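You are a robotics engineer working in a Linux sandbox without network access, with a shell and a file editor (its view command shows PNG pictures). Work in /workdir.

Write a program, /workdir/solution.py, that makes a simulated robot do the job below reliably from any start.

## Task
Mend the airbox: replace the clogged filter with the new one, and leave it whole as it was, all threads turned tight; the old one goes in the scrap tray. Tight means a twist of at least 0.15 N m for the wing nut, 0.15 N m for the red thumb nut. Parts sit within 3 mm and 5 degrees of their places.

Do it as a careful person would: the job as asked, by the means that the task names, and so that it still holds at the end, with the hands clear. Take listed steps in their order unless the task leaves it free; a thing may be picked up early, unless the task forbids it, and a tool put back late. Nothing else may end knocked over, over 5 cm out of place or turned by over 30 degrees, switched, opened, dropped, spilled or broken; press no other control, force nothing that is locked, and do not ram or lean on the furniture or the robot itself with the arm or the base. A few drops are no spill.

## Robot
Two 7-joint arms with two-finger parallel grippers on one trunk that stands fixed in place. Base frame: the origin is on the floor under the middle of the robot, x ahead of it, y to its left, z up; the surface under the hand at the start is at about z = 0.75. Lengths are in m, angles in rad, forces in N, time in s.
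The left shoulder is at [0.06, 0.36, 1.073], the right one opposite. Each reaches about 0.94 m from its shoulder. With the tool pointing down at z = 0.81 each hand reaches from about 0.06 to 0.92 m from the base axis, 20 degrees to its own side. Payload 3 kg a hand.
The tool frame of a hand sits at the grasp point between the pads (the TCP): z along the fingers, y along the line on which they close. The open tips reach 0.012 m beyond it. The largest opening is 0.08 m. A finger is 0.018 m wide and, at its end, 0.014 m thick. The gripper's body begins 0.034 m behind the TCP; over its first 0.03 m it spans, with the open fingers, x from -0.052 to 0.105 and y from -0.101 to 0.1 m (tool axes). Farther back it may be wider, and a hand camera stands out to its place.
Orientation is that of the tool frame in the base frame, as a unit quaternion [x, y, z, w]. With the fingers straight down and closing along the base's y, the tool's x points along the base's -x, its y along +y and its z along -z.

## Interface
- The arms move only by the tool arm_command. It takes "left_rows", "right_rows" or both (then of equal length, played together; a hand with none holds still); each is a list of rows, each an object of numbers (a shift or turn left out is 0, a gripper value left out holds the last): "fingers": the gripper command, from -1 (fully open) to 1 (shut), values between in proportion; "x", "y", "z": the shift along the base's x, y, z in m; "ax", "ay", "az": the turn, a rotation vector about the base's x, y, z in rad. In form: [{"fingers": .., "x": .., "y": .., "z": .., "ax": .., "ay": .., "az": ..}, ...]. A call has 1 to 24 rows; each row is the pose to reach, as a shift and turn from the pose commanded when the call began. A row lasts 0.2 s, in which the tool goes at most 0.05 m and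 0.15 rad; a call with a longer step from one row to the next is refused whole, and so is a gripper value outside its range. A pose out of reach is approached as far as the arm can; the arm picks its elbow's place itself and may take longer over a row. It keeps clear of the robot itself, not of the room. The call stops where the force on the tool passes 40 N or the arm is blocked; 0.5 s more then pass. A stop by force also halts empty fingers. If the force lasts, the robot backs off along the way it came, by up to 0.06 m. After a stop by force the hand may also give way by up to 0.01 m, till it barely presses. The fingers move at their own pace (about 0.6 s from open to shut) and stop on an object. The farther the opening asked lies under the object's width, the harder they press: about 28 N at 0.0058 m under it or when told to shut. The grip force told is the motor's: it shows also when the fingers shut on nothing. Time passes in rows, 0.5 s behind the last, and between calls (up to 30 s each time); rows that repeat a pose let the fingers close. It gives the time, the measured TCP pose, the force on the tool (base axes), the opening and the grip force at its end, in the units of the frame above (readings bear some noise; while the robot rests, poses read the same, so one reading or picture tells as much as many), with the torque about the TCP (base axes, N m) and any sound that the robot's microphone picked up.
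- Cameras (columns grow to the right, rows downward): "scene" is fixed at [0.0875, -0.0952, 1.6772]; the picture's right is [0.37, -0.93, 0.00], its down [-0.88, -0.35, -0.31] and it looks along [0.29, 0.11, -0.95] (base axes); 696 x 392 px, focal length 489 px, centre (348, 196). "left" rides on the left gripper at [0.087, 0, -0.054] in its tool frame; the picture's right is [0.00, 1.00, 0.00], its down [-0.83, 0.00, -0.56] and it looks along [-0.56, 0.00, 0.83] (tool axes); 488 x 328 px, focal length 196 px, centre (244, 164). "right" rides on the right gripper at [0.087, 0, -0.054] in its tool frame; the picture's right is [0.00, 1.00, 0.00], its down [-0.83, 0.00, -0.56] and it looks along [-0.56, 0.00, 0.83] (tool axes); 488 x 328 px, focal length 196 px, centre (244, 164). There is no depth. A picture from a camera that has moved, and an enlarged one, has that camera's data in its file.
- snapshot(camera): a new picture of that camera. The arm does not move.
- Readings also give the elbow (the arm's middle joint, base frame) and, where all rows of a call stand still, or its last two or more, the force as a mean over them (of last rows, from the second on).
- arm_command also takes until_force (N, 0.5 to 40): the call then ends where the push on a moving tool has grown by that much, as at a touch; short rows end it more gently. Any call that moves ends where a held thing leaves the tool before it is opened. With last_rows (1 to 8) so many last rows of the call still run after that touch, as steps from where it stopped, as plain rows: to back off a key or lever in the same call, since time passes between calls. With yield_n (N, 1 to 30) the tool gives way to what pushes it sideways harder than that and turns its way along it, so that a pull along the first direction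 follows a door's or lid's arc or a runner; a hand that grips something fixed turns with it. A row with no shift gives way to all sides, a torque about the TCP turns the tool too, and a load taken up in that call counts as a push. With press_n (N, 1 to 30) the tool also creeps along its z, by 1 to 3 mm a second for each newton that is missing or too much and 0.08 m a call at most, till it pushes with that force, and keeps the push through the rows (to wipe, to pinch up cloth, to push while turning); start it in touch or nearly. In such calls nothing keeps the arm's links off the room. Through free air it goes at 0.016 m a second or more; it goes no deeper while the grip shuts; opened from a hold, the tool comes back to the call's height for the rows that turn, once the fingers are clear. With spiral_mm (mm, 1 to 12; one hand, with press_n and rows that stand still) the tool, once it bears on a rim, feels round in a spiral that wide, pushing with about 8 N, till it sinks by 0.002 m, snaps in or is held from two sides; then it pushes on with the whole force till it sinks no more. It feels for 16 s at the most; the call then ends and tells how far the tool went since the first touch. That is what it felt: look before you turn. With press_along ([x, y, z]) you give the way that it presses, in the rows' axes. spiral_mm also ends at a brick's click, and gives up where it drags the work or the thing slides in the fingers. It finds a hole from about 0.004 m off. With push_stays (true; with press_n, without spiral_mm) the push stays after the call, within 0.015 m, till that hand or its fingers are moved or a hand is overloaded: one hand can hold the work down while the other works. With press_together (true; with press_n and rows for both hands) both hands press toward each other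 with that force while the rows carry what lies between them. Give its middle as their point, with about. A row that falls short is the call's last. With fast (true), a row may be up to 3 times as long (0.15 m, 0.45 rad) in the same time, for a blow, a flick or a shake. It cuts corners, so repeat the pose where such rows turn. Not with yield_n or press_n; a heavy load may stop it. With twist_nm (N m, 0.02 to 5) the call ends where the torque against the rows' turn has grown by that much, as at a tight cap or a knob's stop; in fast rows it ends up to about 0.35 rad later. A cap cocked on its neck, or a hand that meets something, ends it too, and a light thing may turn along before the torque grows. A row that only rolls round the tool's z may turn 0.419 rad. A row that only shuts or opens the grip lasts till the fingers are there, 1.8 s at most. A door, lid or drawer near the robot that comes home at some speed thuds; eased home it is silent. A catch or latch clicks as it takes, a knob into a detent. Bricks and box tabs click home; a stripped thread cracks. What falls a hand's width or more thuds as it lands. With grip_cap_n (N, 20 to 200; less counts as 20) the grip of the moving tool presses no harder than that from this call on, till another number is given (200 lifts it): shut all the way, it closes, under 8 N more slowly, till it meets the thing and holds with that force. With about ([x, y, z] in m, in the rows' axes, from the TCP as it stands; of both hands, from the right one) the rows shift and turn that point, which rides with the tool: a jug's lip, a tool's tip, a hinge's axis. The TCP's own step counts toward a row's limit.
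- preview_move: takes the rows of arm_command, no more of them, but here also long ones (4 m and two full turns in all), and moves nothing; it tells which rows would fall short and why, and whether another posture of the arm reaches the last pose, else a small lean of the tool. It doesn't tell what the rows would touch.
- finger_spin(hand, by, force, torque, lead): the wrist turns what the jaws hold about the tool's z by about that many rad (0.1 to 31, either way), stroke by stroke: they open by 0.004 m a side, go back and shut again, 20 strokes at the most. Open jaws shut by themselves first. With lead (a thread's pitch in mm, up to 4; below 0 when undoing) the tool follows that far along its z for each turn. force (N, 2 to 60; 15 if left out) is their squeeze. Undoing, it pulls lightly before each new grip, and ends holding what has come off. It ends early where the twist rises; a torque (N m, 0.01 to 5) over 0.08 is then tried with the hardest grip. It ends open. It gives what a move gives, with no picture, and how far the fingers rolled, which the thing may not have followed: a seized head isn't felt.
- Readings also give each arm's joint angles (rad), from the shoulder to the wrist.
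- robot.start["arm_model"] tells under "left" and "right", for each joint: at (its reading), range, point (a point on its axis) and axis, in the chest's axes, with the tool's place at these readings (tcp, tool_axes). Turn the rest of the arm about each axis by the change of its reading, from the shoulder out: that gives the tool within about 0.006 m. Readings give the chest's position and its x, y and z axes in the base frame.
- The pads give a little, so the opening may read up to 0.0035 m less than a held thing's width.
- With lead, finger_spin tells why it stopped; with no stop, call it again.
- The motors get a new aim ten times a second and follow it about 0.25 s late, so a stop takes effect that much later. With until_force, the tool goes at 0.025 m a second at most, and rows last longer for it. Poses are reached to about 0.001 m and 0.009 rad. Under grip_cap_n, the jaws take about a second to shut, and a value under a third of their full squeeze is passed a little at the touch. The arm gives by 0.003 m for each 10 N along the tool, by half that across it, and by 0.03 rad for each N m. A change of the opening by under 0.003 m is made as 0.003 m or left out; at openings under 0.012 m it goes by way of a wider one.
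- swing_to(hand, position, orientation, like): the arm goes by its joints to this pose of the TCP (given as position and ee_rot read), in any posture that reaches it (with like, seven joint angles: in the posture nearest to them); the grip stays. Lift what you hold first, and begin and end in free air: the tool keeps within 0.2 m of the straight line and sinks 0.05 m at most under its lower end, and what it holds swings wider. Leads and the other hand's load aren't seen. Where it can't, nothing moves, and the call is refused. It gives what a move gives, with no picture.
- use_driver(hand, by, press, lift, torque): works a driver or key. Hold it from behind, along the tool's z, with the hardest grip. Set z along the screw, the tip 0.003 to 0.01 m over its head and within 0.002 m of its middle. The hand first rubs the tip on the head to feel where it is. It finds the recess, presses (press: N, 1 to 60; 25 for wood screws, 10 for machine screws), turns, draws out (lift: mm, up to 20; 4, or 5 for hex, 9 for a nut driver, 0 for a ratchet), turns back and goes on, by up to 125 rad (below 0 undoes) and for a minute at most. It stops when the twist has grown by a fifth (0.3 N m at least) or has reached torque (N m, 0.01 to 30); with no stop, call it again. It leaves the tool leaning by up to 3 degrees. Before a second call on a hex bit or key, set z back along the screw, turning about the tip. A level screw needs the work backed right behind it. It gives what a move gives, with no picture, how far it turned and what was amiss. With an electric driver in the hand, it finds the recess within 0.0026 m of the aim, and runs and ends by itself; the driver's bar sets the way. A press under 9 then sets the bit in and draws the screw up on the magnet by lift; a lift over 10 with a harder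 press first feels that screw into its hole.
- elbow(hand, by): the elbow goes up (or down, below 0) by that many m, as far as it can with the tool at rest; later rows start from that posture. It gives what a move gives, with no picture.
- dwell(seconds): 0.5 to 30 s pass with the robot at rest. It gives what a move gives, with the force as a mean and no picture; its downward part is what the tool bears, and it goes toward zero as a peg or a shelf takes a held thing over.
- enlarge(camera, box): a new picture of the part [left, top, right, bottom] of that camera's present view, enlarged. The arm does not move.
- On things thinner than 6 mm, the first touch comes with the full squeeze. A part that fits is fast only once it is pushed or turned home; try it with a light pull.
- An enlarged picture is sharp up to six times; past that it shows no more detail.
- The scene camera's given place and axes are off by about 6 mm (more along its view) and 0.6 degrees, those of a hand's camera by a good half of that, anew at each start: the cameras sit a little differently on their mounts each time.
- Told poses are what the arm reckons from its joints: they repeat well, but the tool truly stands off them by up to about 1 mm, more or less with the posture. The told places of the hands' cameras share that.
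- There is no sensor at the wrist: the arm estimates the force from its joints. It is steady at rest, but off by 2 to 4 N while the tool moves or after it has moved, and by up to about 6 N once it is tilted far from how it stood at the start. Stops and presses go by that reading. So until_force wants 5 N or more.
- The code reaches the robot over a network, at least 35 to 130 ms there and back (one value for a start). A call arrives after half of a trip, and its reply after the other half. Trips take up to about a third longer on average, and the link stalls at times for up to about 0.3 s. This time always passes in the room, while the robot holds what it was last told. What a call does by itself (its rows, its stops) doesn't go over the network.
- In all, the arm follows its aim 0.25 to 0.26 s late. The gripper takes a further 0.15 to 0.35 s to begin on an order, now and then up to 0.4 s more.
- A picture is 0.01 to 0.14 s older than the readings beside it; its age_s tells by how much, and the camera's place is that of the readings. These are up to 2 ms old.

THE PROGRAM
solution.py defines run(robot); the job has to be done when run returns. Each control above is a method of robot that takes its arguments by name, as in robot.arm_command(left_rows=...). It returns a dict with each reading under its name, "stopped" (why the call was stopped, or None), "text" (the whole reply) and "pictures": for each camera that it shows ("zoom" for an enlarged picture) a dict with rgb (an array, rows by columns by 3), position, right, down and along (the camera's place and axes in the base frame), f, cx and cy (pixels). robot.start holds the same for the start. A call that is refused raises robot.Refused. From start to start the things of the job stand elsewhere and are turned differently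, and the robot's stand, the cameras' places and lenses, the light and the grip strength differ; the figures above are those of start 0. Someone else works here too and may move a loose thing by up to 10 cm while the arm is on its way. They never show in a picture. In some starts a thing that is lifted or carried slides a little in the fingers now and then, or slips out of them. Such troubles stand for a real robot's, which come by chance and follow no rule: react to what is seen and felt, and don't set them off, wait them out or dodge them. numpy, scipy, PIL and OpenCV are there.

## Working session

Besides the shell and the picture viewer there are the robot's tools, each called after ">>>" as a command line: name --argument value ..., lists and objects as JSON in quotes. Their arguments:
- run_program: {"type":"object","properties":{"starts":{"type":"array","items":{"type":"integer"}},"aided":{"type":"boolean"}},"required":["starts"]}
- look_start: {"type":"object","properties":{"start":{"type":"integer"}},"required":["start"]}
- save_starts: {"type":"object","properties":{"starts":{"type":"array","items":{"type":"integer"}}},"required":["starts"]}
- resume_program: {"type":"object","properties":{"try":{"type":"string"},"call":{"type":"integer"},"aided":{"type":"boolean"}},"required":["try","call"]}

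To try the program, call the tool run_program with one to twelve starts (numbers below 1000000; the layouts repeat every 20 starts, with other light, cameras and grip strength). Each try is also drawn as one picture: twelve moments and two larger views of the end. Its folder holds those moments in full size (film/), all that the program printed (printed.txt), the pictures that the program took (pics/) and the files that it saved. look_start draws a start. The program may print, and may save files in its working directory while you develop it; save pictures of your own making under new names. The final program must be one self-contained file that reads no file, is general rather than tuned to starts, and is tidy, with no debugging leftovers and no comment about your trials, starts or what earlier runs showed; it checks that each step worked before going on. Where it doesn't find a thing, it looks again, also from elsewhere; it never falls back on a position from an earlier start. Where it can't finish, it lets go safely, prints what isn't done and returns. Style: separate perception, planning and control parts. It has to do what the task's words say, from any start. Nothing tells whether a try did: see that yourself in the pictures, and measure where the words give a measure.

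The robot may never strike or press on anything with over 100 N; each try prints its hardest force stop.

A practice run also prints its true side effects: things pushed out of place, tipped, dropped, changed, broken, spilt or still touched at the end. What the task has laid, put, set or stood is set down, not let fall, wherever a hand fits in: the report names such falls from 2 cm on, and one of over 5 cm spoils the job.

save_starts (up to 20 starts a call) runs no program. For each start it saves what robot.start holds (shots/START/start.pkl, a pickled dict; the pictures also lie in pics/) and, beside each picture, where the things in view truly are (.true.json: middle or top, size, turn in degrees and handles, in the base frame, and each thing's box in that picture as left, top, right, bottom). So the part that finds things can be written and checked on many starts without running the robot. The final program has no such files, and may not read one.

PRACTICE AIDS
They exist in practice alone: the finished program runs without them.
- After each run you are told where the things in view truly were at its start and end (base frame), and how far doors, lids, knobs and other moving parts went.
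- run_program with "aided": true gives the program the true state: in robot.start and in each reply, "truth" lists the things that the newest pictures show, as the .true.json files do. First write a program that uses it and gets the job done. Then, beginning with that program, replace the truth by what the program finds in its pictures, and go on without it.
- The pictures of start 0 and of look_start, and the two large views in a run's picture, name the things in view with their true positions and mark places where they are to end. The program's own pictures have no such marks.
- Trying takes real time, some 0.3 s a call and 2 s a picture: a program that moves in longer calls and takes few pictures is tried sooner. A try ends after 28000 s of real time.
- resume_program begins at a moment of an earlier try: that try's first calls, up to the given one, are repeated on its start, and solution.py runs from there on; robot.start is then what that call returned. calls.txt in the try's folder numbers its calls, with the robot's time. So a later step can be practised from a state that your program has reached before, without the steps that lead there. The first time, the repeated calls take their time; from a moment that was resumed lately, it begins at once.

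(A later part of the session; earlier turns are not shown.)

```bash
cd /workdir && cat src/4_planning.py
```

```text
# ----------------------------------------------------------------------------
# Planning. A place of the hand is (x, y, z, yaw, pitch).
# ----------------------------------------------------------------------------

SHOULDER = np.array([0.06, -0.36])  # the right one
MIRROR = {"right": np.ones(5), "left": np.array([1, -1, 1, -1, 1])}  # takes that arm's places to the right arm's, and back
WRIST = 0.207  # behind the TCP
REACH = (0.275, 0.79)  # of the wrist from the shoulder, seen from above
EASY_REACH = (0.335, 0.75)
LAST_JOINT = (-3.45, 1.9)
LEANS = (-0.58, 0.88)  # the pitches at which the hand clears a flat top that its fingertips touch
CAMERA = np.array([0.087, 0, -0.054])  # in the tool frame
HOVER = 0.045
POURING = (0.5, -1.95)  # the pitches at which the hand takes the housing and empties it
ROUND_WALL = 0.024  # the opening with which the fingers go over a wall
RESTS = {"right": (0.45, -0.3, 1.24, 0, 0), "left": (0.32, 0.58, 1.15, 0, 0)}  # where a hand waits
# The motorbike's crash bar, from the bench's front left corner; heights are over the bench.
CRASH_BAR = np.array([(0.45, -0.71, 0.195), (0.38, -0.745, 0.196), (0.335, -0.81, 0.22), (0.26, -0.86, 0.26),
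                      (0.195, -0.91, 0.32), (0.167, -0.90, 0.41), (0.175, -0.886, 0.48), (0.217, -0.877, 0.53),
                      (0.29, -0.87, 0.555), (0.49, -0.85, 0.55)])
WORK_AREA = (0.6, -1.0)  # how far back and to the right of that corner the hand may go


class Thing:
    """Something on the bench, and where it was last seen. The hand keeps clear of its bulk."""

    def __init__(self, name, model, bulk=None):
        self.name, self.model, self.bulk = name, model, bulk or model.solids
        self.pose = None

    def distance(self, points, pose=None):
        local = (pose or self.pose).local(points)
        return np.min([solid.distance(local) for solid in self.bulk], axis=0)

    @property
    def middle(self):
        return self.pose.apply(self.model.middle)


class Part(Thing):
    """A piece of the airbox, and its seat. With the TCP grip_z over its underside, the jaws go from ready to width."""

    def __init__(self, name, model, seat, grip_z, ready, width, flat_sided=False):
        super().__init__(name, model)
        self.seat, self.grip_z, self.ready, self.width, self.flat_sided = seat, grip_z, ready, width, flat_sided

    @property
    def spread(self):
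        """Is it held from inside?"""
        return self.ready < self.width

    def usual_hold(self):
        """Its pose in the tool frame when it is taken just right."""
        return Pose((0, 0, self.grip_z), DOWN)


class Slope:
    """The leaflet's leaning face, and all behind it."""

    @staticmethod
    def distance(q):
        ahead = -0.818 * (q[..., 0] + 0.094) + 0.575 * q[..., 2]
        return corner_distance(np.stack([ahead, np.abs(q[..., 1]) - 0.21, q[..., 2] - 0.265], -1))


class World:
    """All that is known about the bench: what stands where, what is in the box and what is in the hand."""

    def __init__(self):
        self.corner = None
        studs = [Cylinder(0.005, 0, top, (0, y))
                 for y, top in ((-STUD_Y, SIDE_STUD_TOP), (0, MIDDLE_STUD_TOP), (STUD_Y, SIDE_STUD_TOP))]
        spouts = [Box((0, -0.02 * side, 0.012), (0.098 * side, -0.066 * side, 0.058)) for side in (-1, 1)]
        self.housing = Thing("housing", housing_model(), [Box((-0.072, -0.105, 0), (0.072, 0.105, RIM)), *spouts, *studs])
        self.tray = Thing("scrap tray", tray_model())
        self.leaflet = Thing("leaflet", leaflet_model(), [Slope()])
        self.cover = Part("cover", cover_model(), (0, 0, RIM), 0.02, 0.074, 0.054)
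        self.thumb_nuts = [Part(f"{side} thumb nut", thumb_nut_model(), (0, y, 0.074), 0.016, 0.036, 0.023)
                           for side, y in (("right", -STUD_Y), ("left", STUD_Y))]
        self.wing_nut = Part("wing nut", wing_nut_model(), (0, 0, 0.077), 0.0155, 0.046, 0.0333, flat_sided=True)
        self.plate = Part("end plate", plate_model(), (0, 0, 0.062), 0.017, 0.044, 0.0253)
        self.old_filter = Part("clogged filter", filter_model(), (0, 0, 0.004), 0.059, 0.011, 0.021)
        self.new_filter = Part("new filter", filter_model("yellow"), (0, 0, 0.004), 0.059, 0.011, 0.021)
        self.nuts = [*self.thumb_nuts, self.wing_nut]
        self.parts = [*self.nuts, self.cover, self.plate, self.old_filter, self.new_filter]
        self.inside = []
        self.held = self.hold = None
        self.side = "right"

    @property
    def shoulder(self):
        """Of the arm that is at work."""
        return SHOULDER * MIRROR[self.side][:2]

    def from_waiting_hand(self, points):
        """The distance of the points from the other arm's hand and wrist."""
        x, y, z = np.moveaxis(points - RESTS["left" if self.side == "right" else "right"][:3], -1, 0)
        return corner_distance(np.stack([np.hypot(x, y) - 0.13, -0.025 - z], -1))

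    @property
    def box(self):
        """What tells the box's place: the cover while it is on, else the housing."""
        return self.cover if self.cover in self.inside else self.housing

    def obstacles(self, but=None):
        """(thing, pose) of all that stands somewhere."""
        return [(thing, thing.pose) for thing in [self.housing, self.tray, self.leaflet] + self.parts
                if thing.pose is not None and thing is not but]

    def crash_bar(self):
        return self.corner.apply(np.vstack([np.linspace(a, b, 3) for a, b in zip(CRASH_BAR, CRASH_BAR[1:])]))

    def seat(self, part):
        return self.housing.pose * Pose(part.seat)

    def stud_tip(self, part):
        """The tip of the stud that the part goes onto; for the cover, the point between two of them."""
        side = part is self.cover or part in self.thumb_nuts
        return np.r_[self.seat(part).p[:2], BENCH + (SIDE_STUD_TOP if side else MIDDLE_STUD_TOP)]

    def on_its_stud(self, part):
        slack = 0.022 if part.spread else 0.004
        tip = self.stud_tip(part)
        return part.pose.tilt < 0.2 and np.linalg.norm((part.pose.p - tip)[:2]) < slack and part.pose.p[2] < tip[2]

    def in_tray(self, part):
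        return np.abs(self.tray.pose.local(part.pose.p)).max() < 0.025

    def over_box(self, point):
        return bool((np.abs(self.housing.pose.local(point)[:2]) < (0.07, 0.105)).all())

    def first_hit(self, eye, target, but):
        """The first point from the eye to the target that lies on a thing, and that thing; else the target and None."""
        points = np.linspace(eye, target, 150)
        touches = [(thing.distance(points, pose) < 0.002, thing) for thing, pose in self.obstacles(but)]
        k, thing = min(((touch.argmax(), thing) for touch, thing in touches if touch.any()),
                       key=lambda hit: hit[0], default=(-1, None))
        return points[k], thing

    def top_near(self, point, radius, but):
        """The height of the tallest thing within the radius of the upright through the point."""
        return max([BENCH] + [pose.apply(thing.model.hull)[:, 2].max() for thing, pose in self.obstacles(but)
                              if thing is not self.leaflet
                              and np.linalg.norm((pose.p - point)[:2]) < radius + thing.model.radius])

    def has_room_for(self, part, point):
        """Could the part's middle be at the point: on the bench, and in nothing but what it nests with?"""
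        x, y, z = self.corner.local(point)
        nested = [self.housing] + self.inside * (part is self.cover)
        return -0.02 < x < WORK_AREA[0] and WORK_AREA[1] < y < 0.02 and z > -0.01 and all(
            thing.distance(point, pose) > 0 and np.linalg.norm(thing.middle - point) > 0.3 * thing.model.height
            for thing, pose in self.obstacles(part) if thing not in nested)

    def could_lie(self, part, pose):
        """Has the part room at the pose, with no wall or stud of the housing going through it?"""
        tops = self.housing.model.edges[0]
        uprights = (tops[:, None] - np.arange(0.006, 0.066, 0.003)[:, None] * UP).reshape(-1, 3)
        pierced = np.any(part.model.solids[0].contains(pose.local(self.housing.pose.apply(uprights)) * (1.15, 1.15, 1), 0.0))
        seated = np.linalg.norm((pose.p - self.stud_tip(part))[:2]) < 0.006 and pose.tilt < 0.2
        return (seated or part in self.nuts or not pierced) and self.has_room_for(part, pose.apply(part.model.middle))

    def put_inside(self, part, pose=None):
        part.pose = pose or self.seat(part)
        self.inside.append(part)

    def update(self, thing, pose):
        """Note where a thing stands. The housing and the parts in it go together."""
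        if thing is self.housing or thing is self.box:
            housing = Pose.level(*pose.p[:2], BENCH, self.housing.pose.yaw + wrap(pose.yaw - self.housing.pose.yaw, np.pi))
            for part in self.inside:
                part.pose = housing * self.housing.pose.inverse() * part.pose
            self.housing.pose = housing
        if thing is not self.housing:
            thing.pose = pose

    def found(self, part, pose):
        """Note how a part lies that was lost, taking it to have turned as little as may be.

        It counts as inside if it is on its stud.
        """
        if abs(wrap(pose.yaw - part.pose.yaw)) > np.pi / 2:
            pose = pose * Pose.level(0, 0, 0, np.pi)
        self.inside, part.pose = [other for other in self.inside if other is not part], pose
        if self.on_its_stud(part):
            self.put_inside(part, Pose.level(*pose.p, pose.yaw))

    def take(self, part, hold):
        """The part is in the fingers from now on, at the pose hold in the tool frame."""
        self.held, self.hold, part.pose = part, hold, None
        if part in self.inside:
            self.inside.remove(part)


def hand_axes(places):
    return Rotation.from_euler("ZY", places[..., 3:]).as_matrix() @ DOWN


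def raised(places, height):
    return np.asarray(places, float) + (0, 0, height, 0, 0)


def backed(places, distance):
    """The places moved back along the fingers."""
    return np.concatenate([places[..., :3] - distance * hand_axes(places)[..., 2], places[..., 3:]], -1)


def tip_depth(pitch):
    """How far the fingertips reach under the TCP."""
    return 0.012 * np.cos(pitch) + 0.009 * np.abs(np.sin(pitch))


def upright_pitch(hold):
    """The hand's pitch at which a part in that hold stands upright."""
    axis = DOWN @ hold.R[:, 2]
    return -np.arctan2(axis[0], axis[2])


def gripped(part, hold):
    """The hold once the fingers have centred the part and squared it to themselves."""
    upright = turn((0, np.arctan2(-hold.R[0, 2], -hold.R[2, 2]), 0)) @ DOWN
    roll = Pose(R=upright.T @ hold.R).yaw if part.model.symmetry else 0.0
    axes = upright @ turn((roll - wrap(roll, np.pi / 2) * part.flat_sided) * UP)
    return Pose(hold.apply(part.grip_z * UP) * (1, 0, 1) - axes @ (part.grip_z * UP), axes)


def fit_for_stud(part, hold):
    """Does a hand that stands about upright and square hold the part as it has to go into the box?"""
    twist = wrap((Pose(R=DOWN) * hold).yaw, np.pi) if part.model.symmetry else 0.0
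    return abs(upright_pitch(hold)) < 0.26 and abs(twist) < 0.35


def hand_balls(opening, load=None, hold=None):
    """Balls (tool frame: x, y, z, radius) that fill the hand, the wrist and the points of a load."""
    balls = [(x, side * (opening / 2 + out), z, radius) for side in (-1, 1) for x in (-0.003, 0.003)
             for out, z, radius in ((0.007, 0.005, 0.0075), (0.01, -0.008, 0.01), (0.016, -0.022, 0.012))]
    across = (-0.1, -0.066, -0.033, 0, 0.033, 0.066, 0.1)
    balls += [(x, y, z, 0.0) for y in across
              for x, z in ((-0.033, -0.034), (0, -0.034), (0.033, -0.034), (-0.053, -0.048), (-0.053, -0.085), (0.04, -0.085))]
    balls += [(x, y, z, 0.0) for y in (-0.022, 0.022)
              for x, z in ((0.062, -0.039), (0.09, -0.044), (0.105, -0.058), (0.105, -0.085))]
    balls += [(0, 0, z, radius) for z, radius in ((-0.14, 0.085), (-0.2, 0.07), (-0.26, 0.075), (-0.33, 0.075))]
    if load is not None:
        low, high = load.model.hull.min(0), load.model.hull.max(0)
        xs, ys = (np.linspace(a, b, int((b - a) / 0.025) + 2) for a, b in zip(low[:2], high[:2]))
        points = np.array([(x, y, 0) for x in xs for y in ys])
        points[:, :2] *= np.minimum(1, load.model.radius / (np.linalg.norm(points, axis=1) + 1e-9))[:, None]
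        balls += [(*p, 0.0) for p in (hold or load.usual_hold()).apply(points)]
    return np.array(balls)


def within_reach(world, places):
    """Can the arm stand at each place without stretching out, folding up, flipping its wrist or rolling to a limit?"""
    places = places * MIRROR[world.side]
    way, fingers = backed(places, WRIST)[:, :2] - SHOULDER, hand_axes(places)[:, :2, 2]
    radius = np.linalg.norm(way, axis=1)
    outward = (fingers * way).sum(1) / radius
    leftward = (fingers[:, 1] * way[:, 0] - fingers[:, 0] * way[:, 1]) / radius
    bend = 0.15 + 1.3 * (radius - REACH[0]) - outward
    roll = np.arctan2(way[:, 1], way[:, 0]) - places[:, 3]
    rolls = np.array([roll, roll - np.arctan2(leftward, bend)])
    return ((radius > REACH[0]) & (radius < REACH[1]) & (bend > 0)
            & (rolls.min(0) > LAST_JOINT[0]) & (rolls.max(0) < LAST_JOINT[1]))


def cramp(world, places):
    """How much nearer to the shoulder the wrist is at each place than the arm likes; a leaning hand needs more room."""
    radius = np.linalg.norm(backed(places, WRIST)[:, :2] - world.shoulder, axis=1)
    return np.maximum(0.33 + 0.15 * np.abs(places[:, 4]) - radius, 0)


def clearance(world, obstacles, balls, places):
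    """The least gap between the hand at each place and anything that it must not touch; -1 out of reach."""
    gaps = np.full(len(places), -1.0)
    reached = within_reach(world, places) if len(places) else []
    if not np.any(reached):
        return gaps
    points = places[reached, None, :3] + balls[:, :3] @ hand_axes(places[reached]).transpose(0, 2, 1)
    body = balls[:, 2] < -0.03
    x, y, z = np.moveaxis(world.corner.local(points), -1, 0)
    near = np.min([np.where(body, 3 * z, 1.0), WORK_AREA[0] - x, y - WORK_AREA[1], world.from_waiting_hand(points)], axis=0)
    for thing, pose in obstacles:
        close = np.linalg.norm(places[reached, :2] - pose.p[:2], axis=1) < thing.model.radius + 0.22
        near[close] = np.minimum(near[close], thing.distance(points[close], pose))
    near[:, body] = np.minimum(near[:, body], cKDTree(world.crash_bar()).query(points[:, body])[0] - 0.026)
    gaps[reached] = (near - balls[:, 3]).min(1)
    return gaps


def least_clearance(world, obstacles, balls, stages):
    """For each of several ways, the least clearance at its stages; stages[k] holds the k-th place of every way."""
    gaps = clearance(world, obstacles, balls, stages[0])
    for places in stages[1:]:
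        free = gaps > 0
        gaps[free] = np.minimum(gaps[free], clearance(world, obstacles, balls, places[free]))
    return gaps


def along(corners):
    """Close-set places on the lines through the corners."""
    return np.vstack([np.linspace(a, b, int(max(np.linalg.norm((b - a)[:3]) / 0.012, np.abs(b - a)[3:].max() / 0.12)) + 2)
                      for a, b in zip(corners, corners[1:])])


def route(world, obstacles, balls, start, goal, margin=0.015):
    """Places from start to goal, as low as is safe: up, across and down. None if there is no way."""
    start, goal = np.array(start, float), np.array(goal, float)
    across = np.array([start[1] - goal[1], goal[0] - start[0], 0, 0, 0])
    across /= np.linalg.norm(across) + 1e-9
    heights = np.arange(max(start[2], goal[2]), max(start[2], goal[2], BENCH + 0.27) + 0.001, 0.012)
    for end in (start, goal):
        gaps = clearance(world, obstacles, balls, np.array([np.r_[end[:2], z, end[3:]] for z in heights]).reshape(-1, 5))
        blocked = (gaps < 0) & (np.cumsum(gaps >= 0) > 0 if end is start else True)
        heights = heights[np.cumsum(blocked) == 0]
    leaning = abs(start[4]) + abs(goal[4]) > 0.15 or abs(start[3] - goal[3]) > 1
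    options = [(z + 0.7 * abs(bend) + 0.03 * abs(turned - 0.5), z, bend, turned) for z in heights
               for bend in (0, -0.04, 0.04, -0.08, 0.08, -0.14, 0.14) for turned in ((0.5, 0, 1) if leaning else (0.5,))]
    best = (-np.inf, None)
    for _, z, bend, turned in sorted(options):
        middle = np.r_[((start + goal) / 2 + bend * across)[:3], (start + turned * (goal - start))[3:]]
        corners = [np.r_[c[:2], z, c[3:]] for c in ([start, goal] if bend == 0 and turned == 0.5 else [start, middle, goal])]
        gap = clearance(world, obstacles, balls, along(corners)[1:]).min()
        if gap >= margin:
            return corners + [goal]
        best = max(best, (gap - 0.001 * abs(bend) - 0.001 * z, corners + [goal]), key=lambda b: b[0])
    return best[1] if best[0] > 0.001 else None


def free_air(world):
    """A high place before the box at which the upper arm leans well back."""
    way = world.housing.pose.p[:2] - world.shoulder
    return np.r_[world.shoulder + 0.39 * way / np.linalg.norm(way), BENCH + 0.24, 0, 0]


def grip_place(part, point, yaw, pitch):
    """The hand's place at the point, with the fingertips clear of what the part lies on."""
    return np.r_[point[:2], max(point[2], part.model.lowest(part.pose) + tip_depth(pitch) + 0.0015), yaw, pitch]


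def grip_yaws(part):
    """The yaws at which the fingers close square to the part's axis and suit its shape."""
    x, y, axis = part.pose.R.T
    if part.flat_sided:
        lines = [v for v in (y, x) if abs(v[2]) < 0.72]
    elif np.hypot(*axis[:2]) > 0.15:
        lines = [np.cross(UP, axis)]
    else:
        return part.pose.yaw + np.arange(-36, 37) * np.pi / 12
    return [np.arctan2(-v[0], v[1]) + k * np.pi for v in lines for k in range(-1, 3)]


PITCHES = {0.0, -0.2, 0.2, -0.4, 0.4, 0.6, 0.75, *LEANS, -0.8, 1.1, 1.3}


def square_grips(world, part):
    """Hand places square to the part, and their costs.

    Best is a grip that holds the part upright under an upright hand; next best one from which it can be stood up.
    """
    options = []
    for yaw in grip_yaws(part):
        axis = turn(-yaw * UP) @ part.pose.R[:, 2]
        tilt = np.arctan2(axis[0], axis[2])
        twist = abs(wrap(yaw - part.pose.yaw, 2 * np.pi if part is world.cover else np.pi)) * bool(part.model.symmetry)
        for pitch in PITCHES | {round(float(np.clip(tilt, -0.8, 1.3)), 2)}:
            lean = wrap(pitch - tilt)
            left_over = abs(lean - np.clip(lean, *LEANS))
            if abs(lean) < 0.3 if part.spread else left_over == 0 or part in world.nuts:
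                cost = 0.3 * abs(lean) + left_over + 0.1 * (twist > 0.1) + 0.02 * twist
                options.append((grip_place(part, part.pose.apply(part.grip_z * UP), yaw, pitch), cost))
    return options


def any_grips(world, part):
    """Hand places that take a nut anyhow, even by a pinch with the tips, to fetch it into the open; and their costs."""
    return [(grip_place(part, hand_pose(part.middle, yaw, pitch).apply((aside, 0, -short)), yaw, pitch),
             0.1 * abs(pitch) + 15 * (abs(aside) + short))
            for yaw, pitch, aside, short in product(np.arange(-15, 31) * np.pi / 18, PITCHES,
                                                    (0, -0.005, 0.005), (0, 0.004, 0.008))
            if part in world.nuts]


def plan_grips(world, part, failed=(), without=None):
    """The hand's places for taking the part, with their clearances, best first; as if the thing named were not there."""
    if part in world.inside:
        bearing = np.arctan2(*(part.pose.p[:2] - SHOULDER)[::-1])
        yaw = bearing + wrap(part.pose.yaw - bearing, np.pi) if part.flat_sided else world.housing.pose.yaw
        return [(grip_place(part, part.pose.apply(part.grip_z * UP), yaw, 0.0), 0.0)]
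    obstacles = [(thing, pose) for thing, pose in world.obstacles(but=part) if thing is not without]
    grips = []
    for rank, kind in enumerate((square_grips, any_grips)):
        if options := kind(world, part):
            places, costs = (np.array(column) for column in zip(*options))
            gaps = least_clearance(world, obstacles, hand_balls(part.ready),
                                   [raised(places, 0.004), backed(places, 0.025), backed(places, HOVER)])
            costs += (3 * rank + 0.002 * np.abs(places[:, 3]) - np.minimum(gaps, 0.03)
                      + 30 * np.maximum(0.006 - gaps, 0) + 2 * cramp(world, places))
            for place in failed:
                costs += 2.0 * (np.abs(places - place)[:, 3:].max(1) < 0.15)
            grips += [(cost, place, gap) for cost, place, gap in zip(costs, places, gaps) if gap > 0.001]
        if len(grips) > len(failed) + 1:
            break
    return [(place, gap) for _, place, gap in sorted(grips, key=lambda grip: grip[0])]


def in_the_way(world, part):
    """The loose part whose removal would give the hand most room at this one, or None."""
    room = {other: max((gap for _, gap in plan_grips(world, part, without=other)), default=0) for other in world.parts
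            if other is not part and other not in world.inside and not world.in_tray(other) and plan_grips(world, other)}
    return max((other for other in room if room[other] > 0), key=room.get, default=None)


def stands_free(world, part):
    """Does the part stand upright on the bench, where an upright hand gets at it?"""
    grips = plan_grips(world, part)
    return (part.pose.tilt < 0.05 and abs(part.pose.p[2] - BENCH) < 0.002
            and bool(grips) and grips[0][0][4] == 0 and grips[0][1] > 0.008)


def setting_place(part, hold, point, yaw):
    """The hand's place that sets the held part on the point, as upright as the hand can lean."""
    pitch = np.clip(upright_pitch(hold), *LEANS)
    pitch *= abs(pitch) > 0.025
    pose = hand_pose((0, 0, 0), yaw, pitch) * hold
    return np.r_[point[:2] - pose.p[:2], point[2] + max(-part.model.lowest(pose), tip_depth(pitch)), yaw, pitch]


def parking_places(world, part, hold):
    """Hand places that would set the part on the bench within easy reach, and the part's gaps to the bench's edges."""
    height, _, pitch = setting_place(part, hold, np.zeros(3), 0.0)[2:]
    twist = (hand_pose((0, 0, 0), 0, pitch) * hold).yaw
    places = np.array([(x, y, height, yaw) for x in np.arange(0.035, 0.38, 0.015) for y in np.arange(-0.9, -0.03, 0.015)
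                       for yaw in np.arange(-3, 6, 0.5 if part is world.cover else 1) * np.pi / 6 * MIRROR[world.side][3]])
    c, s = np.abs(np.cos(places[:, 3] + twist)), np.abs(np.sin(places[:, 3] + twist))
    half_x, half_y = np.abs(part.model.hull[:, :2]).max(0)
    edge_gap = np.minimum(places[:, 0] - np.minimum(c * half_x + s * half_y, part.model.radius),
                          -places[:, 1] - np.minimum(s * half_x + c * half_y, part.model.radius))
    places = np.c_[world.corner.apply(places[:, :3]), places[:, 3] + world.corner.yaw, np.full(len(places), pitch)]
    radius = np.linalg.norm(places[:, :2] - SHOULDER, axis=1)
    keep = (edge_gap > -0.005) & (radius > EASY_REACH[0]) & (radius < EASY_REACH[1]) & within_reach(world, places)
    return places[keep], edge_gap[keep], twist


def plan_parking(world, avoid=()):
    """A free spot on the bench for the held part that leaves room for larger parts still to come.

    It keeps out of the circles (point, radius) to avoid. Gives the point and the hand's yaw there, or None.
    """
    box, taken = world.housing.pose, []
    to_come = [p for p in (world.cover, world.plate) if p.model.radius > world.held.model.radius and p in world.inside]
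    for part in to_come * (world.new_filter not in world.inside) + [world.held]:
        hold = world.hold if part is world.held else part.usual_hold()
        places, edge_gap, twist = parking_places(world, part, hold)
        obstacles = world.obstacles() + taken
        spots = np.c_[places[:, :2], np.full(len(places), BENCH + 0.002)]
        room = np.min([thing.distance(spots, pose) for thing, pose in obstacles], axis=0)
        keep = room > np.abs(part.model.hull[:, :2]).max(0).min() + 0.006
        keep &= np.abs(world.tray.pose.local(spots)).max(1) > 0.06
        for point, radius in avoid:
            keep &= np.linalg.norm(places[:, :2] - point[:2], axis=1) > radius
        places, edge_gap = places[keep], edge_gap[keep]
        balls = hand_balls(part.ready, part, hold)
        gap = least_clearance(world, obstacles, balls, [raised(places, height) for height in (0.002, 0.055, 0.11)])
        way = places[:, :2] - SHOULDER
        bar_gap = cKDTree(world.crash_bar()[:, :2]).query(places[:, :2])[0]
        wanted_edge_gap = 0.02 if part is world.cover else 0.11 - part.model.radius
        cost = (0.4 * np.linalg.norm(places[:, :2] - box.p[:2], axis=1) + 400 * np.maximum(0.035 - gap, 0) ** 2
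                + 40 * np.maximum(wanted_edge_gap - edge_gap, 0) ** 2 + 10 * np.maximum(0.2 - bar_gap, 0) ** 2
                + 0.015 * np.abs(wrap(places[:, 3] + twist * (part is world.cover))) + 2 * cramp(world, places)
                + 0.2 * np.abs(places[:, 4] * np.cos(places[:, 3] - np.arctan2(way[:, 1], way[:, 0]))))
        for k in [k for k in np.argsort(cost) if gap[k] > 0.006][:120:6]:
            if route(world, obstacles, balls, free_air(world), raised(places[k], HOVER)):
                if part is world.held:
                    return np.r_[hand_pose(places[k, :3], *places[k, 3:]).apply(hold.p)[:2], BENCH], places[k, 3]
                taken.append((part, Pose.level(*places[k, :2], BENCH, places[k, 3])))
                break
    return None


def plan_pouring(world):
    """How to empty the housing: held by a long wall, it is tipped over a free patch of the bench.

    The hand ends pointing across the arm, the only way in which it can lean that far.
    Gives the grip, the hand's places from there to the end of the tipping, and the point under the lower rim; or None.
    """
    housing, obstacles, options = world.housing, world.obstacles(but=world.housing), []
    hand = np.array([ball for ball in hand_balls(ROUND_WALL) if ball[2] > -WRIST - 0.06])  # the forearm bends off there
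    shell = np.vstack([np.linspace(solid.hull[:4], solid.hull[4:], 4).reshape(-1, 3) for solid in housing.bulk[:3]])
    x, y, across = np.array(list(product(np.arange(0.08, 0.36, 0.03), np.arange(-0.8, -0.08, 0.03), (1.15, 1.45, 1.75)))).T
    points = world.corner.apply(np.c_[x, y, np.full(len(x), 0.002)])
    yaws = np.arctan2(*(points[:, :2] - SHOULDER).T[::-1]) + across
    room = np.min([thing.distance(points, pose) for thing, pose in world.obstacles()]
                  + [x - 0.06, -y - 0.06, cKDTree(world.crash_bar()[:, :2]).query(points[:, :2])[0] - 0.12], axis=0)
    points, yaws, room = points[room > 0.02], yaws[room > 0.02], room[room > 0.02]
    for side, lift in product((-1, 1), (0.1, 0.125, 0.15, 0.175)):
        grip = np.r_[housing.pose.apply((side * 0.068, 0, RIM - 0.006)), housing.pose.yaw + np.pi / 2, POURING[0]]
        hold = hand_pose(grip[:3], *grip[3:]).inverse() * housing.pose
        laden = np.vstack([hand, np.c_[hold.apply(shell), np.zeros(len(shell))]])
        tipped = np.c_[points, yaws, np.full(len(yaws), POURING[1])]
        tipped[:, :3] -= hand_axes(tipped) @ hold.apply((0, -0.105, RIM))
        tipped[:, 2] = grip[2] + lift
        cost = lift + 0.1 * np.linalg.norm(points - housing.pose.p, axis=1) - np.minimum(room, 0.12) + 2 * cramp(world, tipped)
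        clear = least_clearance(world, obstacles, laden, [tipped + (0, 0, 0, 0, back) for back in (0, 1, 2)]) > 0.01
        for k in [k for k in np.argsort(cost) if clear[k]][:30]:
            way = [raised(grip, lift), np.r_[tipped[k, :4], POURING[0]], tipped[k]]
            if min(clearance(world, obstacles, hand, grip[None])[0], clearance(world, obstacles, laden, along(way)).min()) > 0.005:
                options.append((cost[k], grip, way, points[k]))
                break
    return min(options, key=lambda option: option[0])[1:] if options else None


def plan_lookouts(world, thing, point, heights):
    """Clear hand places from which the camera looks down on the point, from well apart, best first."""
    stands = np.array(list(product(np.arange(-3, 7) * np.pi / 6, heights, (0.2, 0.5, 0.85))))
    yaw, height, slant = stands.T
    beyond = CAMERA[0] - slant * (height - CAMERA[2])
    places = np.c_[point + np.c_[beyond * np.cos(yaw), beyond * np.sin(yaw), height], yaw, 0 * yaw]
    gaps = clearance(world, world.obstacles(), hand_balls(0.05), places)
    eyes = places[:, :3] + hand_axes(places) @ CAMERA
    hidden = np.array([np.linalg.norm(world.first_hit(eye, point, thing)[0] - point) for eye in eyes])
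    cost = (height / 2 + 0.06 * np.abs(slant - 0.5) + 0.01 * np.abs(yaw) - 2 * np.minimum(gaps, 0.03)
            + 3 * hidden + 2 * cramp(world, places))
    chosen = []
    for k in np.argsort(cost):
        if gaps[k] > 0.012 and all(np.linalg.norm((eyes[k] - eyes[j])[:2]) > 0.7 * heights[0] for j in chosen):
            chosen.append(k)
    return list(places[chosen])


def plan_search(world, thing):
    """Hand places for seeking a lost thing, each with the point looked at: its last place, then all over the bench."""
    last = np.r_[thing.pose.p[:2], BENCH + 0.02]
    middles = world.corner.apply([(x, y, 0.02) for x in (0.08, 0.28) for y in (-0.08, -0.3, -0.52, -0.74)])
    for point, count in [(last, 3)] + [(middle, 1) for middle in sorted(middles, key=lambda m: np.linalg.norm(m - last))]:
        for place in plan_lookouts(world, thing, point, (0.2, 0.25))[:count]:
            yield place, point
```

```bash
cd /workdir && sed -n 1,430p src/6_job.py
```

```text
# ----------------------------------------------------------------------------
# Looking: where the camera goes, and what its pictures tell about the world
# ----------------------------------------------------------------------------

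SURVEY = [(0.42, -0.2, 1.1, 0, 0.3), (0.42, 0.03, 1.1, 0, 0.3), (0.36, -0.1, 1.15, 0, 0.15), (0.48, 0.12, 1.1, 0.5, 0.3),
          (0.4, -0.18, 1.12, -0.5, 0.3)]
SEEN = 0.48  # the least likeness of a thing that is really there


class Eyes:
    def __init__(self, camera, pilot):
        self.camera, self.pilot, self.arm, self.world = camera, pilot, pilot.arm, pilot.world

    def view(self):
        world, tool = self.world, self.arm.pose
        riders = [(fingers_model(self.arm.opening), tool)]
        if world.held:
            riders.append((world.held.model, tool * world.hold))
        return self.camera.view(riders, [(thing.model, pose) for thing, pose in world.obstacles()])

    def survey(self):
        """Find the closed box, calibrate the camera on it, and find all else on the bench."""
        arm, world = self.arm, self.world
        for count in (2, 5, 5):
            arm.move(np.r_[arm.aim.p[:2], 1.12, 0, 0])
            views = []
            for place in SURVEY[:count]:
                arm.move(place)
                views.append(self.view())
            box, score = find_closed_box(world.cover.model, views)
            if score > SEEN and self.calibrate_on(box, views) and self.find_surroundings(views):
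                for part in world.parts:
                    if part is not world.new_filter:
                        world.put_inside(part)
                return
        raise Failure("the airbox and the things round it were not all found")

    def calibrate_on(self, box, far_views):
        arm, world = self.arm, self.world
        views = {0: list(far_views), 1: [], 2: []}
        for y, z, quarters in ((0, 0.18, 0), (0, 0.09, 0), (0, 0.09, 2), (0, 0.09, 1), (STUD_Y, 0.07, 0), (-STUD_Y, 0.07, 0)):
            yaw = box.yaw + quarters * np.pi / 2
            if abs(yaw - arm.aim_yaw) > 1:
                arm.roll(yaw)
            arm.move(np.r_[box.apply((0, y, z)), yaw, 0])
            view = self.view()
            views[quarters] += [view, self.camera.close_up(view, box.apply((0, 0, 0.02)), 0.045)]
        error, box, score = calibrate(views[0], views[2], views[1], world.cover.model, box)
        note("calibrated", error.p * 1000, score)
        if score > 0.27:
            self.camera.error, world.housing.pose = error, box.moved((0, 0, -RIM))
        return score > 0.27

    def find_surroundings(self, views):
        world, box = self.world, self.world.housing.pose
        tray, tray_score = find_coloured(world.tray.model, views, BENCH)
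        new_filter, filter_score = find_coloured(world.new_filter.model, views, BENCH)
        if min(tray_score, filter_score) < SEEN:
            return False
        corner, corner_score = find_bench_corner(views, box, tray)
        leaflet, leaflet_score = search(world.leaflet.model, views, Pose(box.p + (0.28, 0, 0)), 0.18, 0.35)
        note("surroundings", tray_score, filter_score, corner_score, leaflet_score)
        if corner_score < 0.12 or leaflet_score < 0.25:
            return False
        world.tray.pose, world.new_filter.pose, world.corner, world.leaflet.pose = tray, new_filter, corner, leaflet
        return True

    def close_ups(self, view, thing, pose):
        """The view, with enlarged pictures of what tells most about the thing's place."""
        world = self.world
        if thing is world.housing:
            balls = [(pose.apply((0, y, 0.076)), 0.02) for y in (-STUD_Y, STUD_Y)]
        elif thing is world.cover:
            balls = [(pose.apply((0, 0, 0.02)), 0.04)]
        else:
            balls = [(pose.apply((0, 0, 0.7 * thing.model.height)), thing.model.radius + 0.008)] * (thing is not world.tray)
        return [view] + [self.camera.close_up(view, *ball) for ball in balls if view.shows(ball[0])]

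    def sight(self, thing, view=None, span=0.012, swing=0.35):
        """Look for the thing on its level, near where it is thought to be, and note its pose. True if it is seen."""
        world, view = self.world, view or self.view()

        def stud_unseen(pose):
            tips = pose.apply([(0, y, SIDE_STUD_TOP) for y in (-STUD_Y, STUD_Y)])
            return float(thing is world.housing and not view.sample(view.clear(), tips).all())

        def near(views, guess):
            return search(thing.model, views, guess, 0.004, 0.003 / thing.model.radius, 0.0005)

        wide = search(thing.model, [view], thing.pose, span, np.pi if thing is world.wing_nut else swing, handicap=stud_unseen)
        pose, score = max(wide, near([view], thing.pose), key=lambda f: f[1])
        if score > 0.2:
            pose, score = near(self.close_ups(view, thing, pose), pose)
        note("sight", thing, pose, score)
        unmoved = np.linalg.norm(pose.p - thing.pose.p) < 0.003 and abs(wrap(pose.yaw - thing.pose.yaw)) < 0.03
        seen = score > SEEN - 0.12 * unmoved
        if seen:
            world.update(thing, pose)
        return seen

    def locate(self, thing, view=None):
        """Update the thing's pose. True if it was where it was thought to be, so that the hand has not moved."""
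        if self.sight(thing, view):
            return True
        self.hunt(thing)
        return False

    def check_box(self):
        """See where the box stands now."""
        box = self.world.housing.pose
        self.pilot.travel((*box.apply((0.02, 0, 0.17)), box.yaw, 0))
        if not self.sight(self.world.box, span=0.02):
            self.hunt(self.world.box)

    def hunt(self, thing):
        """Look from several places for a thing that is not where it was, or may not lie as it did."""
        world = self.world
        note("HUNT", thing)
        print(f"Looking for the {thing.name}.")
        if thing in (world.box, world.housing, world.tray):
            found = self.hunt_standing(thing)
        elif thing in world.inside:
            found = self.hunt_standing(world.box) and self.examine(thing, thing.middle) or self.hunt_part(thing)
        else:
            found = self.hunt_part(thing)
        if not found:
            raise Lost(thing, "was not found")

    def hunt_standing(self, thing):
        """For a thing that can only have been shifted and turned on the bench."""
        return any(self.pilot.try_travel(place) and self.sight(thing, span=0.13, swing=np.pi)
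                   for place in plan_lookouts(self.world, thing, thing.middle, (0.19, 0.24))[:4])

    def hunt_part(self, part):
        """For a part that may lie anywhere and anyhow."""
        tried = []
        for place, point in plan_search(self.world, part):
            for clue in self.clues(part, self.view(), point)[:3] if self.pilot.try_travel(place) else ():
                if sum(np.linalg.norm(clue - other) < 0.016 + 0.3 * part.model.radius for other in tried) < 2:
                    tried.append(clue)
                    if self.examine(part, clue):
                        return True
        return False

    def patches(self, part, view, z):
        """Places on the level z where the view shows patches of the part's colour that nothing known accounts for."""
        known = [(thing.model, pose) for thing, pose in self.world.obstacles(part) if thing is not self.world.tray]
        area = np.pi * part.model.radius ** 2
        return blobs(view, part.model.tint, z, 0.04 * area, 4 * area, known)

    def sees_in_housing(self, part):
        """Does the floor of the open housing show the part's colour, seen from over either end?"""
        world = self.world
        for y in (-0.05, 0.05):
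            box = world.housing.pose
            self.pilot.travel((*box.apply((0.04, y, 0.17)), box.yaw, 0))
            patches = self.patches(part, self.view(), BENCH + 0.012)
            note("inside", part, [box.local(p).round(3).tolist() for p in patches], peek=True)
            if any(map(world.over_box, patches)):
                return True
        return False

    def clues(self, part, view, point):
        """Where the view, which looks at the point, suggests the middle of the part; likeliest first."""
        world, model = self.world, part.model.detailed
        if model.tint:
            hits = [world.first_hit(view.pose.p, place, part) for place in self.patches(part, view, BENCH + model.middle[2])]
            clues = [view.at_height(view.project(hit), hit[2] + model.middle[2]) if thing else hit
                     for hit, thing in hits if thing is not world.leaflet]
            clues = sorted((c for c in clues if world.has_room_for(part, c)), key=lambda c: np.linalg.norm(c - point))
        else:
            bench = np.r_[point[:2], BENCH]
            levels = [(bench, 0.16, [0.002]), (world.seat(part).p, 0.09, [0, 0.008, 0.016]),
                      (bench, 0.07, np.arange(0.012, world.top_near(point, model.radius + 0.04, part) - BENCH + 0.013, 0.01))]
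            found = [search_lying(model, [view], base + model.middle, model.rests[:1], span, heights, 0.004,
                                  lambda pose: world.has_room_for(part, pose.apply(model.middle)))
                     for base, span, heights in levels if view.shows(base)]
            found.sort(key=lambda f: 0.7 * np.linalg.norm((f[0].p - point)[:2]) - f[1])
            clues = [pose.apply(model.middle) for pose, score in found if score > 0.2]
        note("clues", part, np.round(clues, 3).tolist(), peek=True)
        return clues

    def examine(self, part, point):
        """Look at the point from two sides for the part, however it lies, and note its pose. True if it is there."""
        world, model, views, marks = self.world, part.model.detailed, [], []
        span, sure = 0.012 + 0.3 * model.radius, 0.6 if model.tint else 0.44 if part is world.cover else 0.53
        for place in plan_lookouts(world, part, point, model.radius + np.array([0.08, 0.12, 0.17]))[:6]:
            if len(views) < 2 and self.pilot.try_travel(place):
                view = self.view()
                patches = self.patches(part, view, point[2]) if part in world.nuts else []
                near = [p for p in patches if np.linalg.norm(p - point) < 0.05]
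                marks.append(near[0] if near else point)
                radius = model.radius + span + np.linalg.norm(marks[-1] - point) / 2
                views.append(self.camera.close_up(view, (marks[-1] + point) / 2, radius))
        if not views:
            return False
        seen, miss = crossing([view.pose.p for view in views], marks)
        if len(views) == 2 and miss < 0.005 and np.linalg.norm(seen - point) < 0.06:
            point = seen
        for _ in range(2):
            pose, score = search_lying(model, views, point, model.rests, span, np.arange(-0.6, 0.61, 0.15) * span,
                                       max(0.0015, model.radius / 30), partial(world.could_lie, part))
            note("examined", part, pose, pose.tilt, point.round(4).tolist(), score)
            if score < 0.7 * sure or np.abs(pose.apply(model.middle) - point).max() < 0.5 * span:
                break
            point = pose.apply(model.middle)
        if score < sure:
            return False
        if pose.tilt < 0.15:
            flat = Pose.level(*pose.p[:2], BENCH if abs(pose.p[2] - BENCH) < 0.003 else pose.p[2], pose.yaw)
            flat = refine(model, flat, views, ON_A_LEVEL if model.symmetry else ON_A_LEVEL_ROUND, 0.001)
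            if likeness(model, flat, views)[0] > score - 0.04:
                pose = flat
        world.found(part, pose)
        return True

    def measure_hold(self, view):
        """Find how the part lies in the fingers. True if it is seen there."""
        world, tool = self.world, self.arm.pose
        part = world.held
        views = self.close_ups(view, part, tool * world.hold)
        rolls = (-0.15, 0, 0.15) if part is world.wing_nut else [0]
        for span in (0.006, 0.016):
            pose, score = search_in_hand(part.model, views, tool, world.hold, rolls, span)
            note("hold", part, pose, score, tool.inverse() * pose)
            if score > SEEN:
                world.hold = tool.inverse() * pose
                return True
        return False

    def measure_stud(self, view, tip):
        pose, score = search(stud_model(), [self.camera.close_up(view, tip, 0.01)], Pose(tip), 0.003, step=0.0003)
        note("stud", (pose.p - tip) * 1000, score)
        return pose.p if score > SEEN else tip

    def rise_of(self, nut):
        """How far the nut stands over its seat, seen from over it and after a quarter turn; None if it is not on its stud."""
        arm, seat = self.arm, Pose((*nut.pose.p[:2], self.world.seat(nut).p[2]), nut.pose.R)
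        views = self.close_ups(self.view(), nut, seat)
        arm.roll(arm.aim_yaw + np.copysign(np.pi / 2, arm.middle_yaw - arm.aim_yaw))
        views += self.close_ups(self.view(), nut, seat)
        pose, score = search_on_stud(nut.model, views, seat, np.pi / 2)
        note("rise", nut, pose, score, pose.p[2] - seat.p[2])
        if score < SEEN or np.linalg.norm((pose.p - self.world.seat(nut).p)[:2]) > 0.004:
            return None
        nut.pose = pose
        return pose.p[2] - seat.p[2]


# ----------------------------------------------------------------------------
# Handling: taking parts, setting them down and fitting them
# ----------------------------------------------------------------------------

ASKEW = 0.17  # a box that has turned by more is put back


class Hand:
    """Takes parts from where they were last seen, and sets them down by feel."""

    def __init__(self, pilot):
        self.pilot, self.arm, self.world = pilot, pilot.arm, pilot.world
        self.in_doubt = False  # whether the held part may lie in the fingers otherwise than thought

    def hover_over(self, part, failed=()):
        """Bring the hand to a little short of the best grip that it can get to. Gives that grip."""
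        grips = [place for place, _ in plan_grips(self.world, part, failed)[:8]]
        if not grips:
            raise Failure(f"the {part.name} lies where the hand cannot get at it")
        return grips[self.pilot.travel_to_any([backed(grip, HOVER) for grip in grips])]

    def close_in(self, grip):
        """Go on to the grip with the fingers ready. True if the hand got there; else it has gone back."""
        arm = self.arm
        if arm.roll(grip[3]) and arm.move(backed(grip, 0.022), step=0.005, until_force=8):
            arm.settle_on(grip, step=0.004, until_force=8)
        if np.linalg.norm(arm.pose.p - grip[:3]) < 0.003:
            return True
        arm.move(backed(grip, HOVER))
        return False

    def grasp(self, part):
        """Grip the part and lift it clear. True if it is in the fingers; else the hand has gone back."""
        arm, world = self.arm, self.world
        arm.grip(part.width + 0.009 if part.spread else 0.0)
        if not self.pilot.grips(part):
            arm.grip(part.ready)
            arm.back_off(HOVER)
            return False
        under_studs = BENCH + MIDDLE_STUD_TOP - part.model.lowest(part.pose)
        lift = max(0.025, (under_studs + 0.012) * world.over_box(part.pose.p))
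        self.in_doubt = part.pose.tilt > 0.15 or abs(arm.opening - part.width) > 0.0035
        world.take(part, gripped(part, arm.pose.inverse() * part.pose))
        self.pilot.checked(arm.back_off(lift, step=0.012))
        return True

    def let_go(self, level):
        """Open the fingers and rise. The part is taken to stand upright on the level, where it was left."""
        arm, world = self.arm, self.world
        part, pose = world.held, arm.pose * world.hold
        part.pose, world.held = Pose.level(*pose.p[:2], level, pose.yaw), None
        arm.grip(0.008 if part.spread else part.ready)
        arm.rise(HOVER)

    def gap_over(self, level):
        return self.world.held.model.lowest(self.arm.pose * self.world.hold) - level

    def press_down(self, level):
        """Lower the held part until it bears. Gives how far it then is over the level."""
        arm, checked = self.arm, self.pilot.checked
        if self.gap_over(level) < 0.006 or checked(arm.rise(0.004 - self.gap_over(level), 0.005, until_force=7)):
            checked(arm.rise(-0.0045 - self.gap_over(level), 0.0013, until_force=6))
        return self.gap_over(level)

    def set_down(self, point, yaw, tolerance=0.004):
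        """Set the held part down on the point. True if it bore at just that height."""
        arm, world = self.arm, self.world
        self.pilot.travel(raised(setting_place(world.held, world.hold, point, yaw), 0.035))
        gap = self.press_down(point[2])
        if gap > tolerance:
            self.pilot.checked(arm.rise(0.01))
            gap = self.press_down(point[2])
        note("down", world.held, gap, arm.place.round(3).tolist(), (arm.pose * world.hold).tilt)
        if gap > tolerance:
            self.pilot.checked(arm.rise(HOVER))
            raise Blocked
        self.let_go(point[2])
        return gap < 0.004

    def park(self, avoid=()):
        """Set the held part down on a free spot. True if it stands there."""
        world, tried = self.world, []
        part = world.held
        while len(tried) < 4:
            spot = plan_parking(world, [*avoid, *tried])
            if spot is None and part in world.nuts:  # laid down as it is held: an upright hand needs least room
                world.hold = part.usual_hold()
                spot = plan_parking(world, avoid)
            if spot is None:
                break
            try:
                return self.set_down(*spot, tolerance=0.004 + 0.007 * (len(tried) + self.in_doubt))
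            except Blocked:
                if world.held is None:
                    raise
                tried.append((spot[0], 0.07))
        raise Failure(f"there is no room to put the {part.name} down")

    def withdraw(self):
        """Set down what the hand still holds, and take the hand clear."""
        arm, world = self.arm, self.world
        if world.held:
            with suppress(Failure, Slipped):
                self.park()
        if world.held:
            arm.rise(BENCH - arm.pose.p[2], 0.005, until_force=7)
            self.let_go(BENCH)
        elif arm.squeeze > 10:
            arm.grip(arm.opening + 0.012)
        if world.corner is None or not self.pilot.try_travel(RESTS[arm.side]):
            arm.rise(max(BENCH + 0.24 - arm.pose.p[2], 0), until_force=15)

    def fetch(self, part):
        """Bring the part to where the other hand, which waits meanwhile, gets at it."""
        world = self.world
        other, world.side = world.side, self.arm.side
        try:
            self.arm.grip(part.ready)
            if self.close_in(self.hover_over(part)) and self.grasp(part):
                if part in world.nuts:  # this hand does not look, so it leaves standing a nut up to the other
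                    world.hold = part.usual_hold()
                self.park()
        except Slipped:
            self.let_go(BENCH)
        finally:
            self.withdraw()
            world.side = other


class Handler(Hand):
    """The working hand, which looks before and after all that it does. Its helper is the other hand."""

    def __init__(self, eyes, helper):
        super().__init__(eyes.pilot)
        self.eyes, self.helper = eyes, helper

    def make_room(self, part):
        """While the hand cannot get at the part, move a neighbour aside or have the helper fetch it."""
        for _ in range(3):
            if plan_grips(self.world, part):
                return
            if self.world.over_box(part.middle):
                raise Lost(part, "lies in the box, where the fingers do not get at it")
            if other := in_the_way(self.world, part):
                note("MAKE ROOM", other)
                self.set_aside(other, [(part.middle, 0.11 + other.model.radius)])
            else:
                note("MAKE ROOM helper")
                self.pilot.travel(RESTS[self.arm.side])
                self.helper.fetch(part)
                self.eyes.hunt(part)

    def reach_for(self, part, failed, roll=0.0):
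        """Find the part and bring the open fingers round it. Gives the grip; those that do not work are added to the failed."""
        arm, eyes, hunted = self.arm, self.eyes, bool(failed)
        for _ in range(6):
            self.make_room(part)
            if abs(arm.opening - part.ready) > 0.003:
                arm.grip(part.ready)
            if arm.askew:
                self.pilot.start_afresh()
            self.hover_over(part, failed)
            if part.pose.tilt > 0.05 or eyes.sight(part) or hunted:
                grip = self.hover_over(part, failed) + (0, 0, 0, roll, 0)
                note("grip", part, grip.round(3).tolist())
                if self.close_in(grip):
                    return grip
                failed.append(grip)
            eyes.hunt(part)
            hunted = True
        raise Failure(f"the hand did not get round the {part.name}")

    def pick(self, part):
        failed = []
        for _ in range(4):
            grip = self.reach_for(part, failed)
            if self.grasp(part):
                return
            failed.append(grip)
            self.eyes.hunt(part)
```

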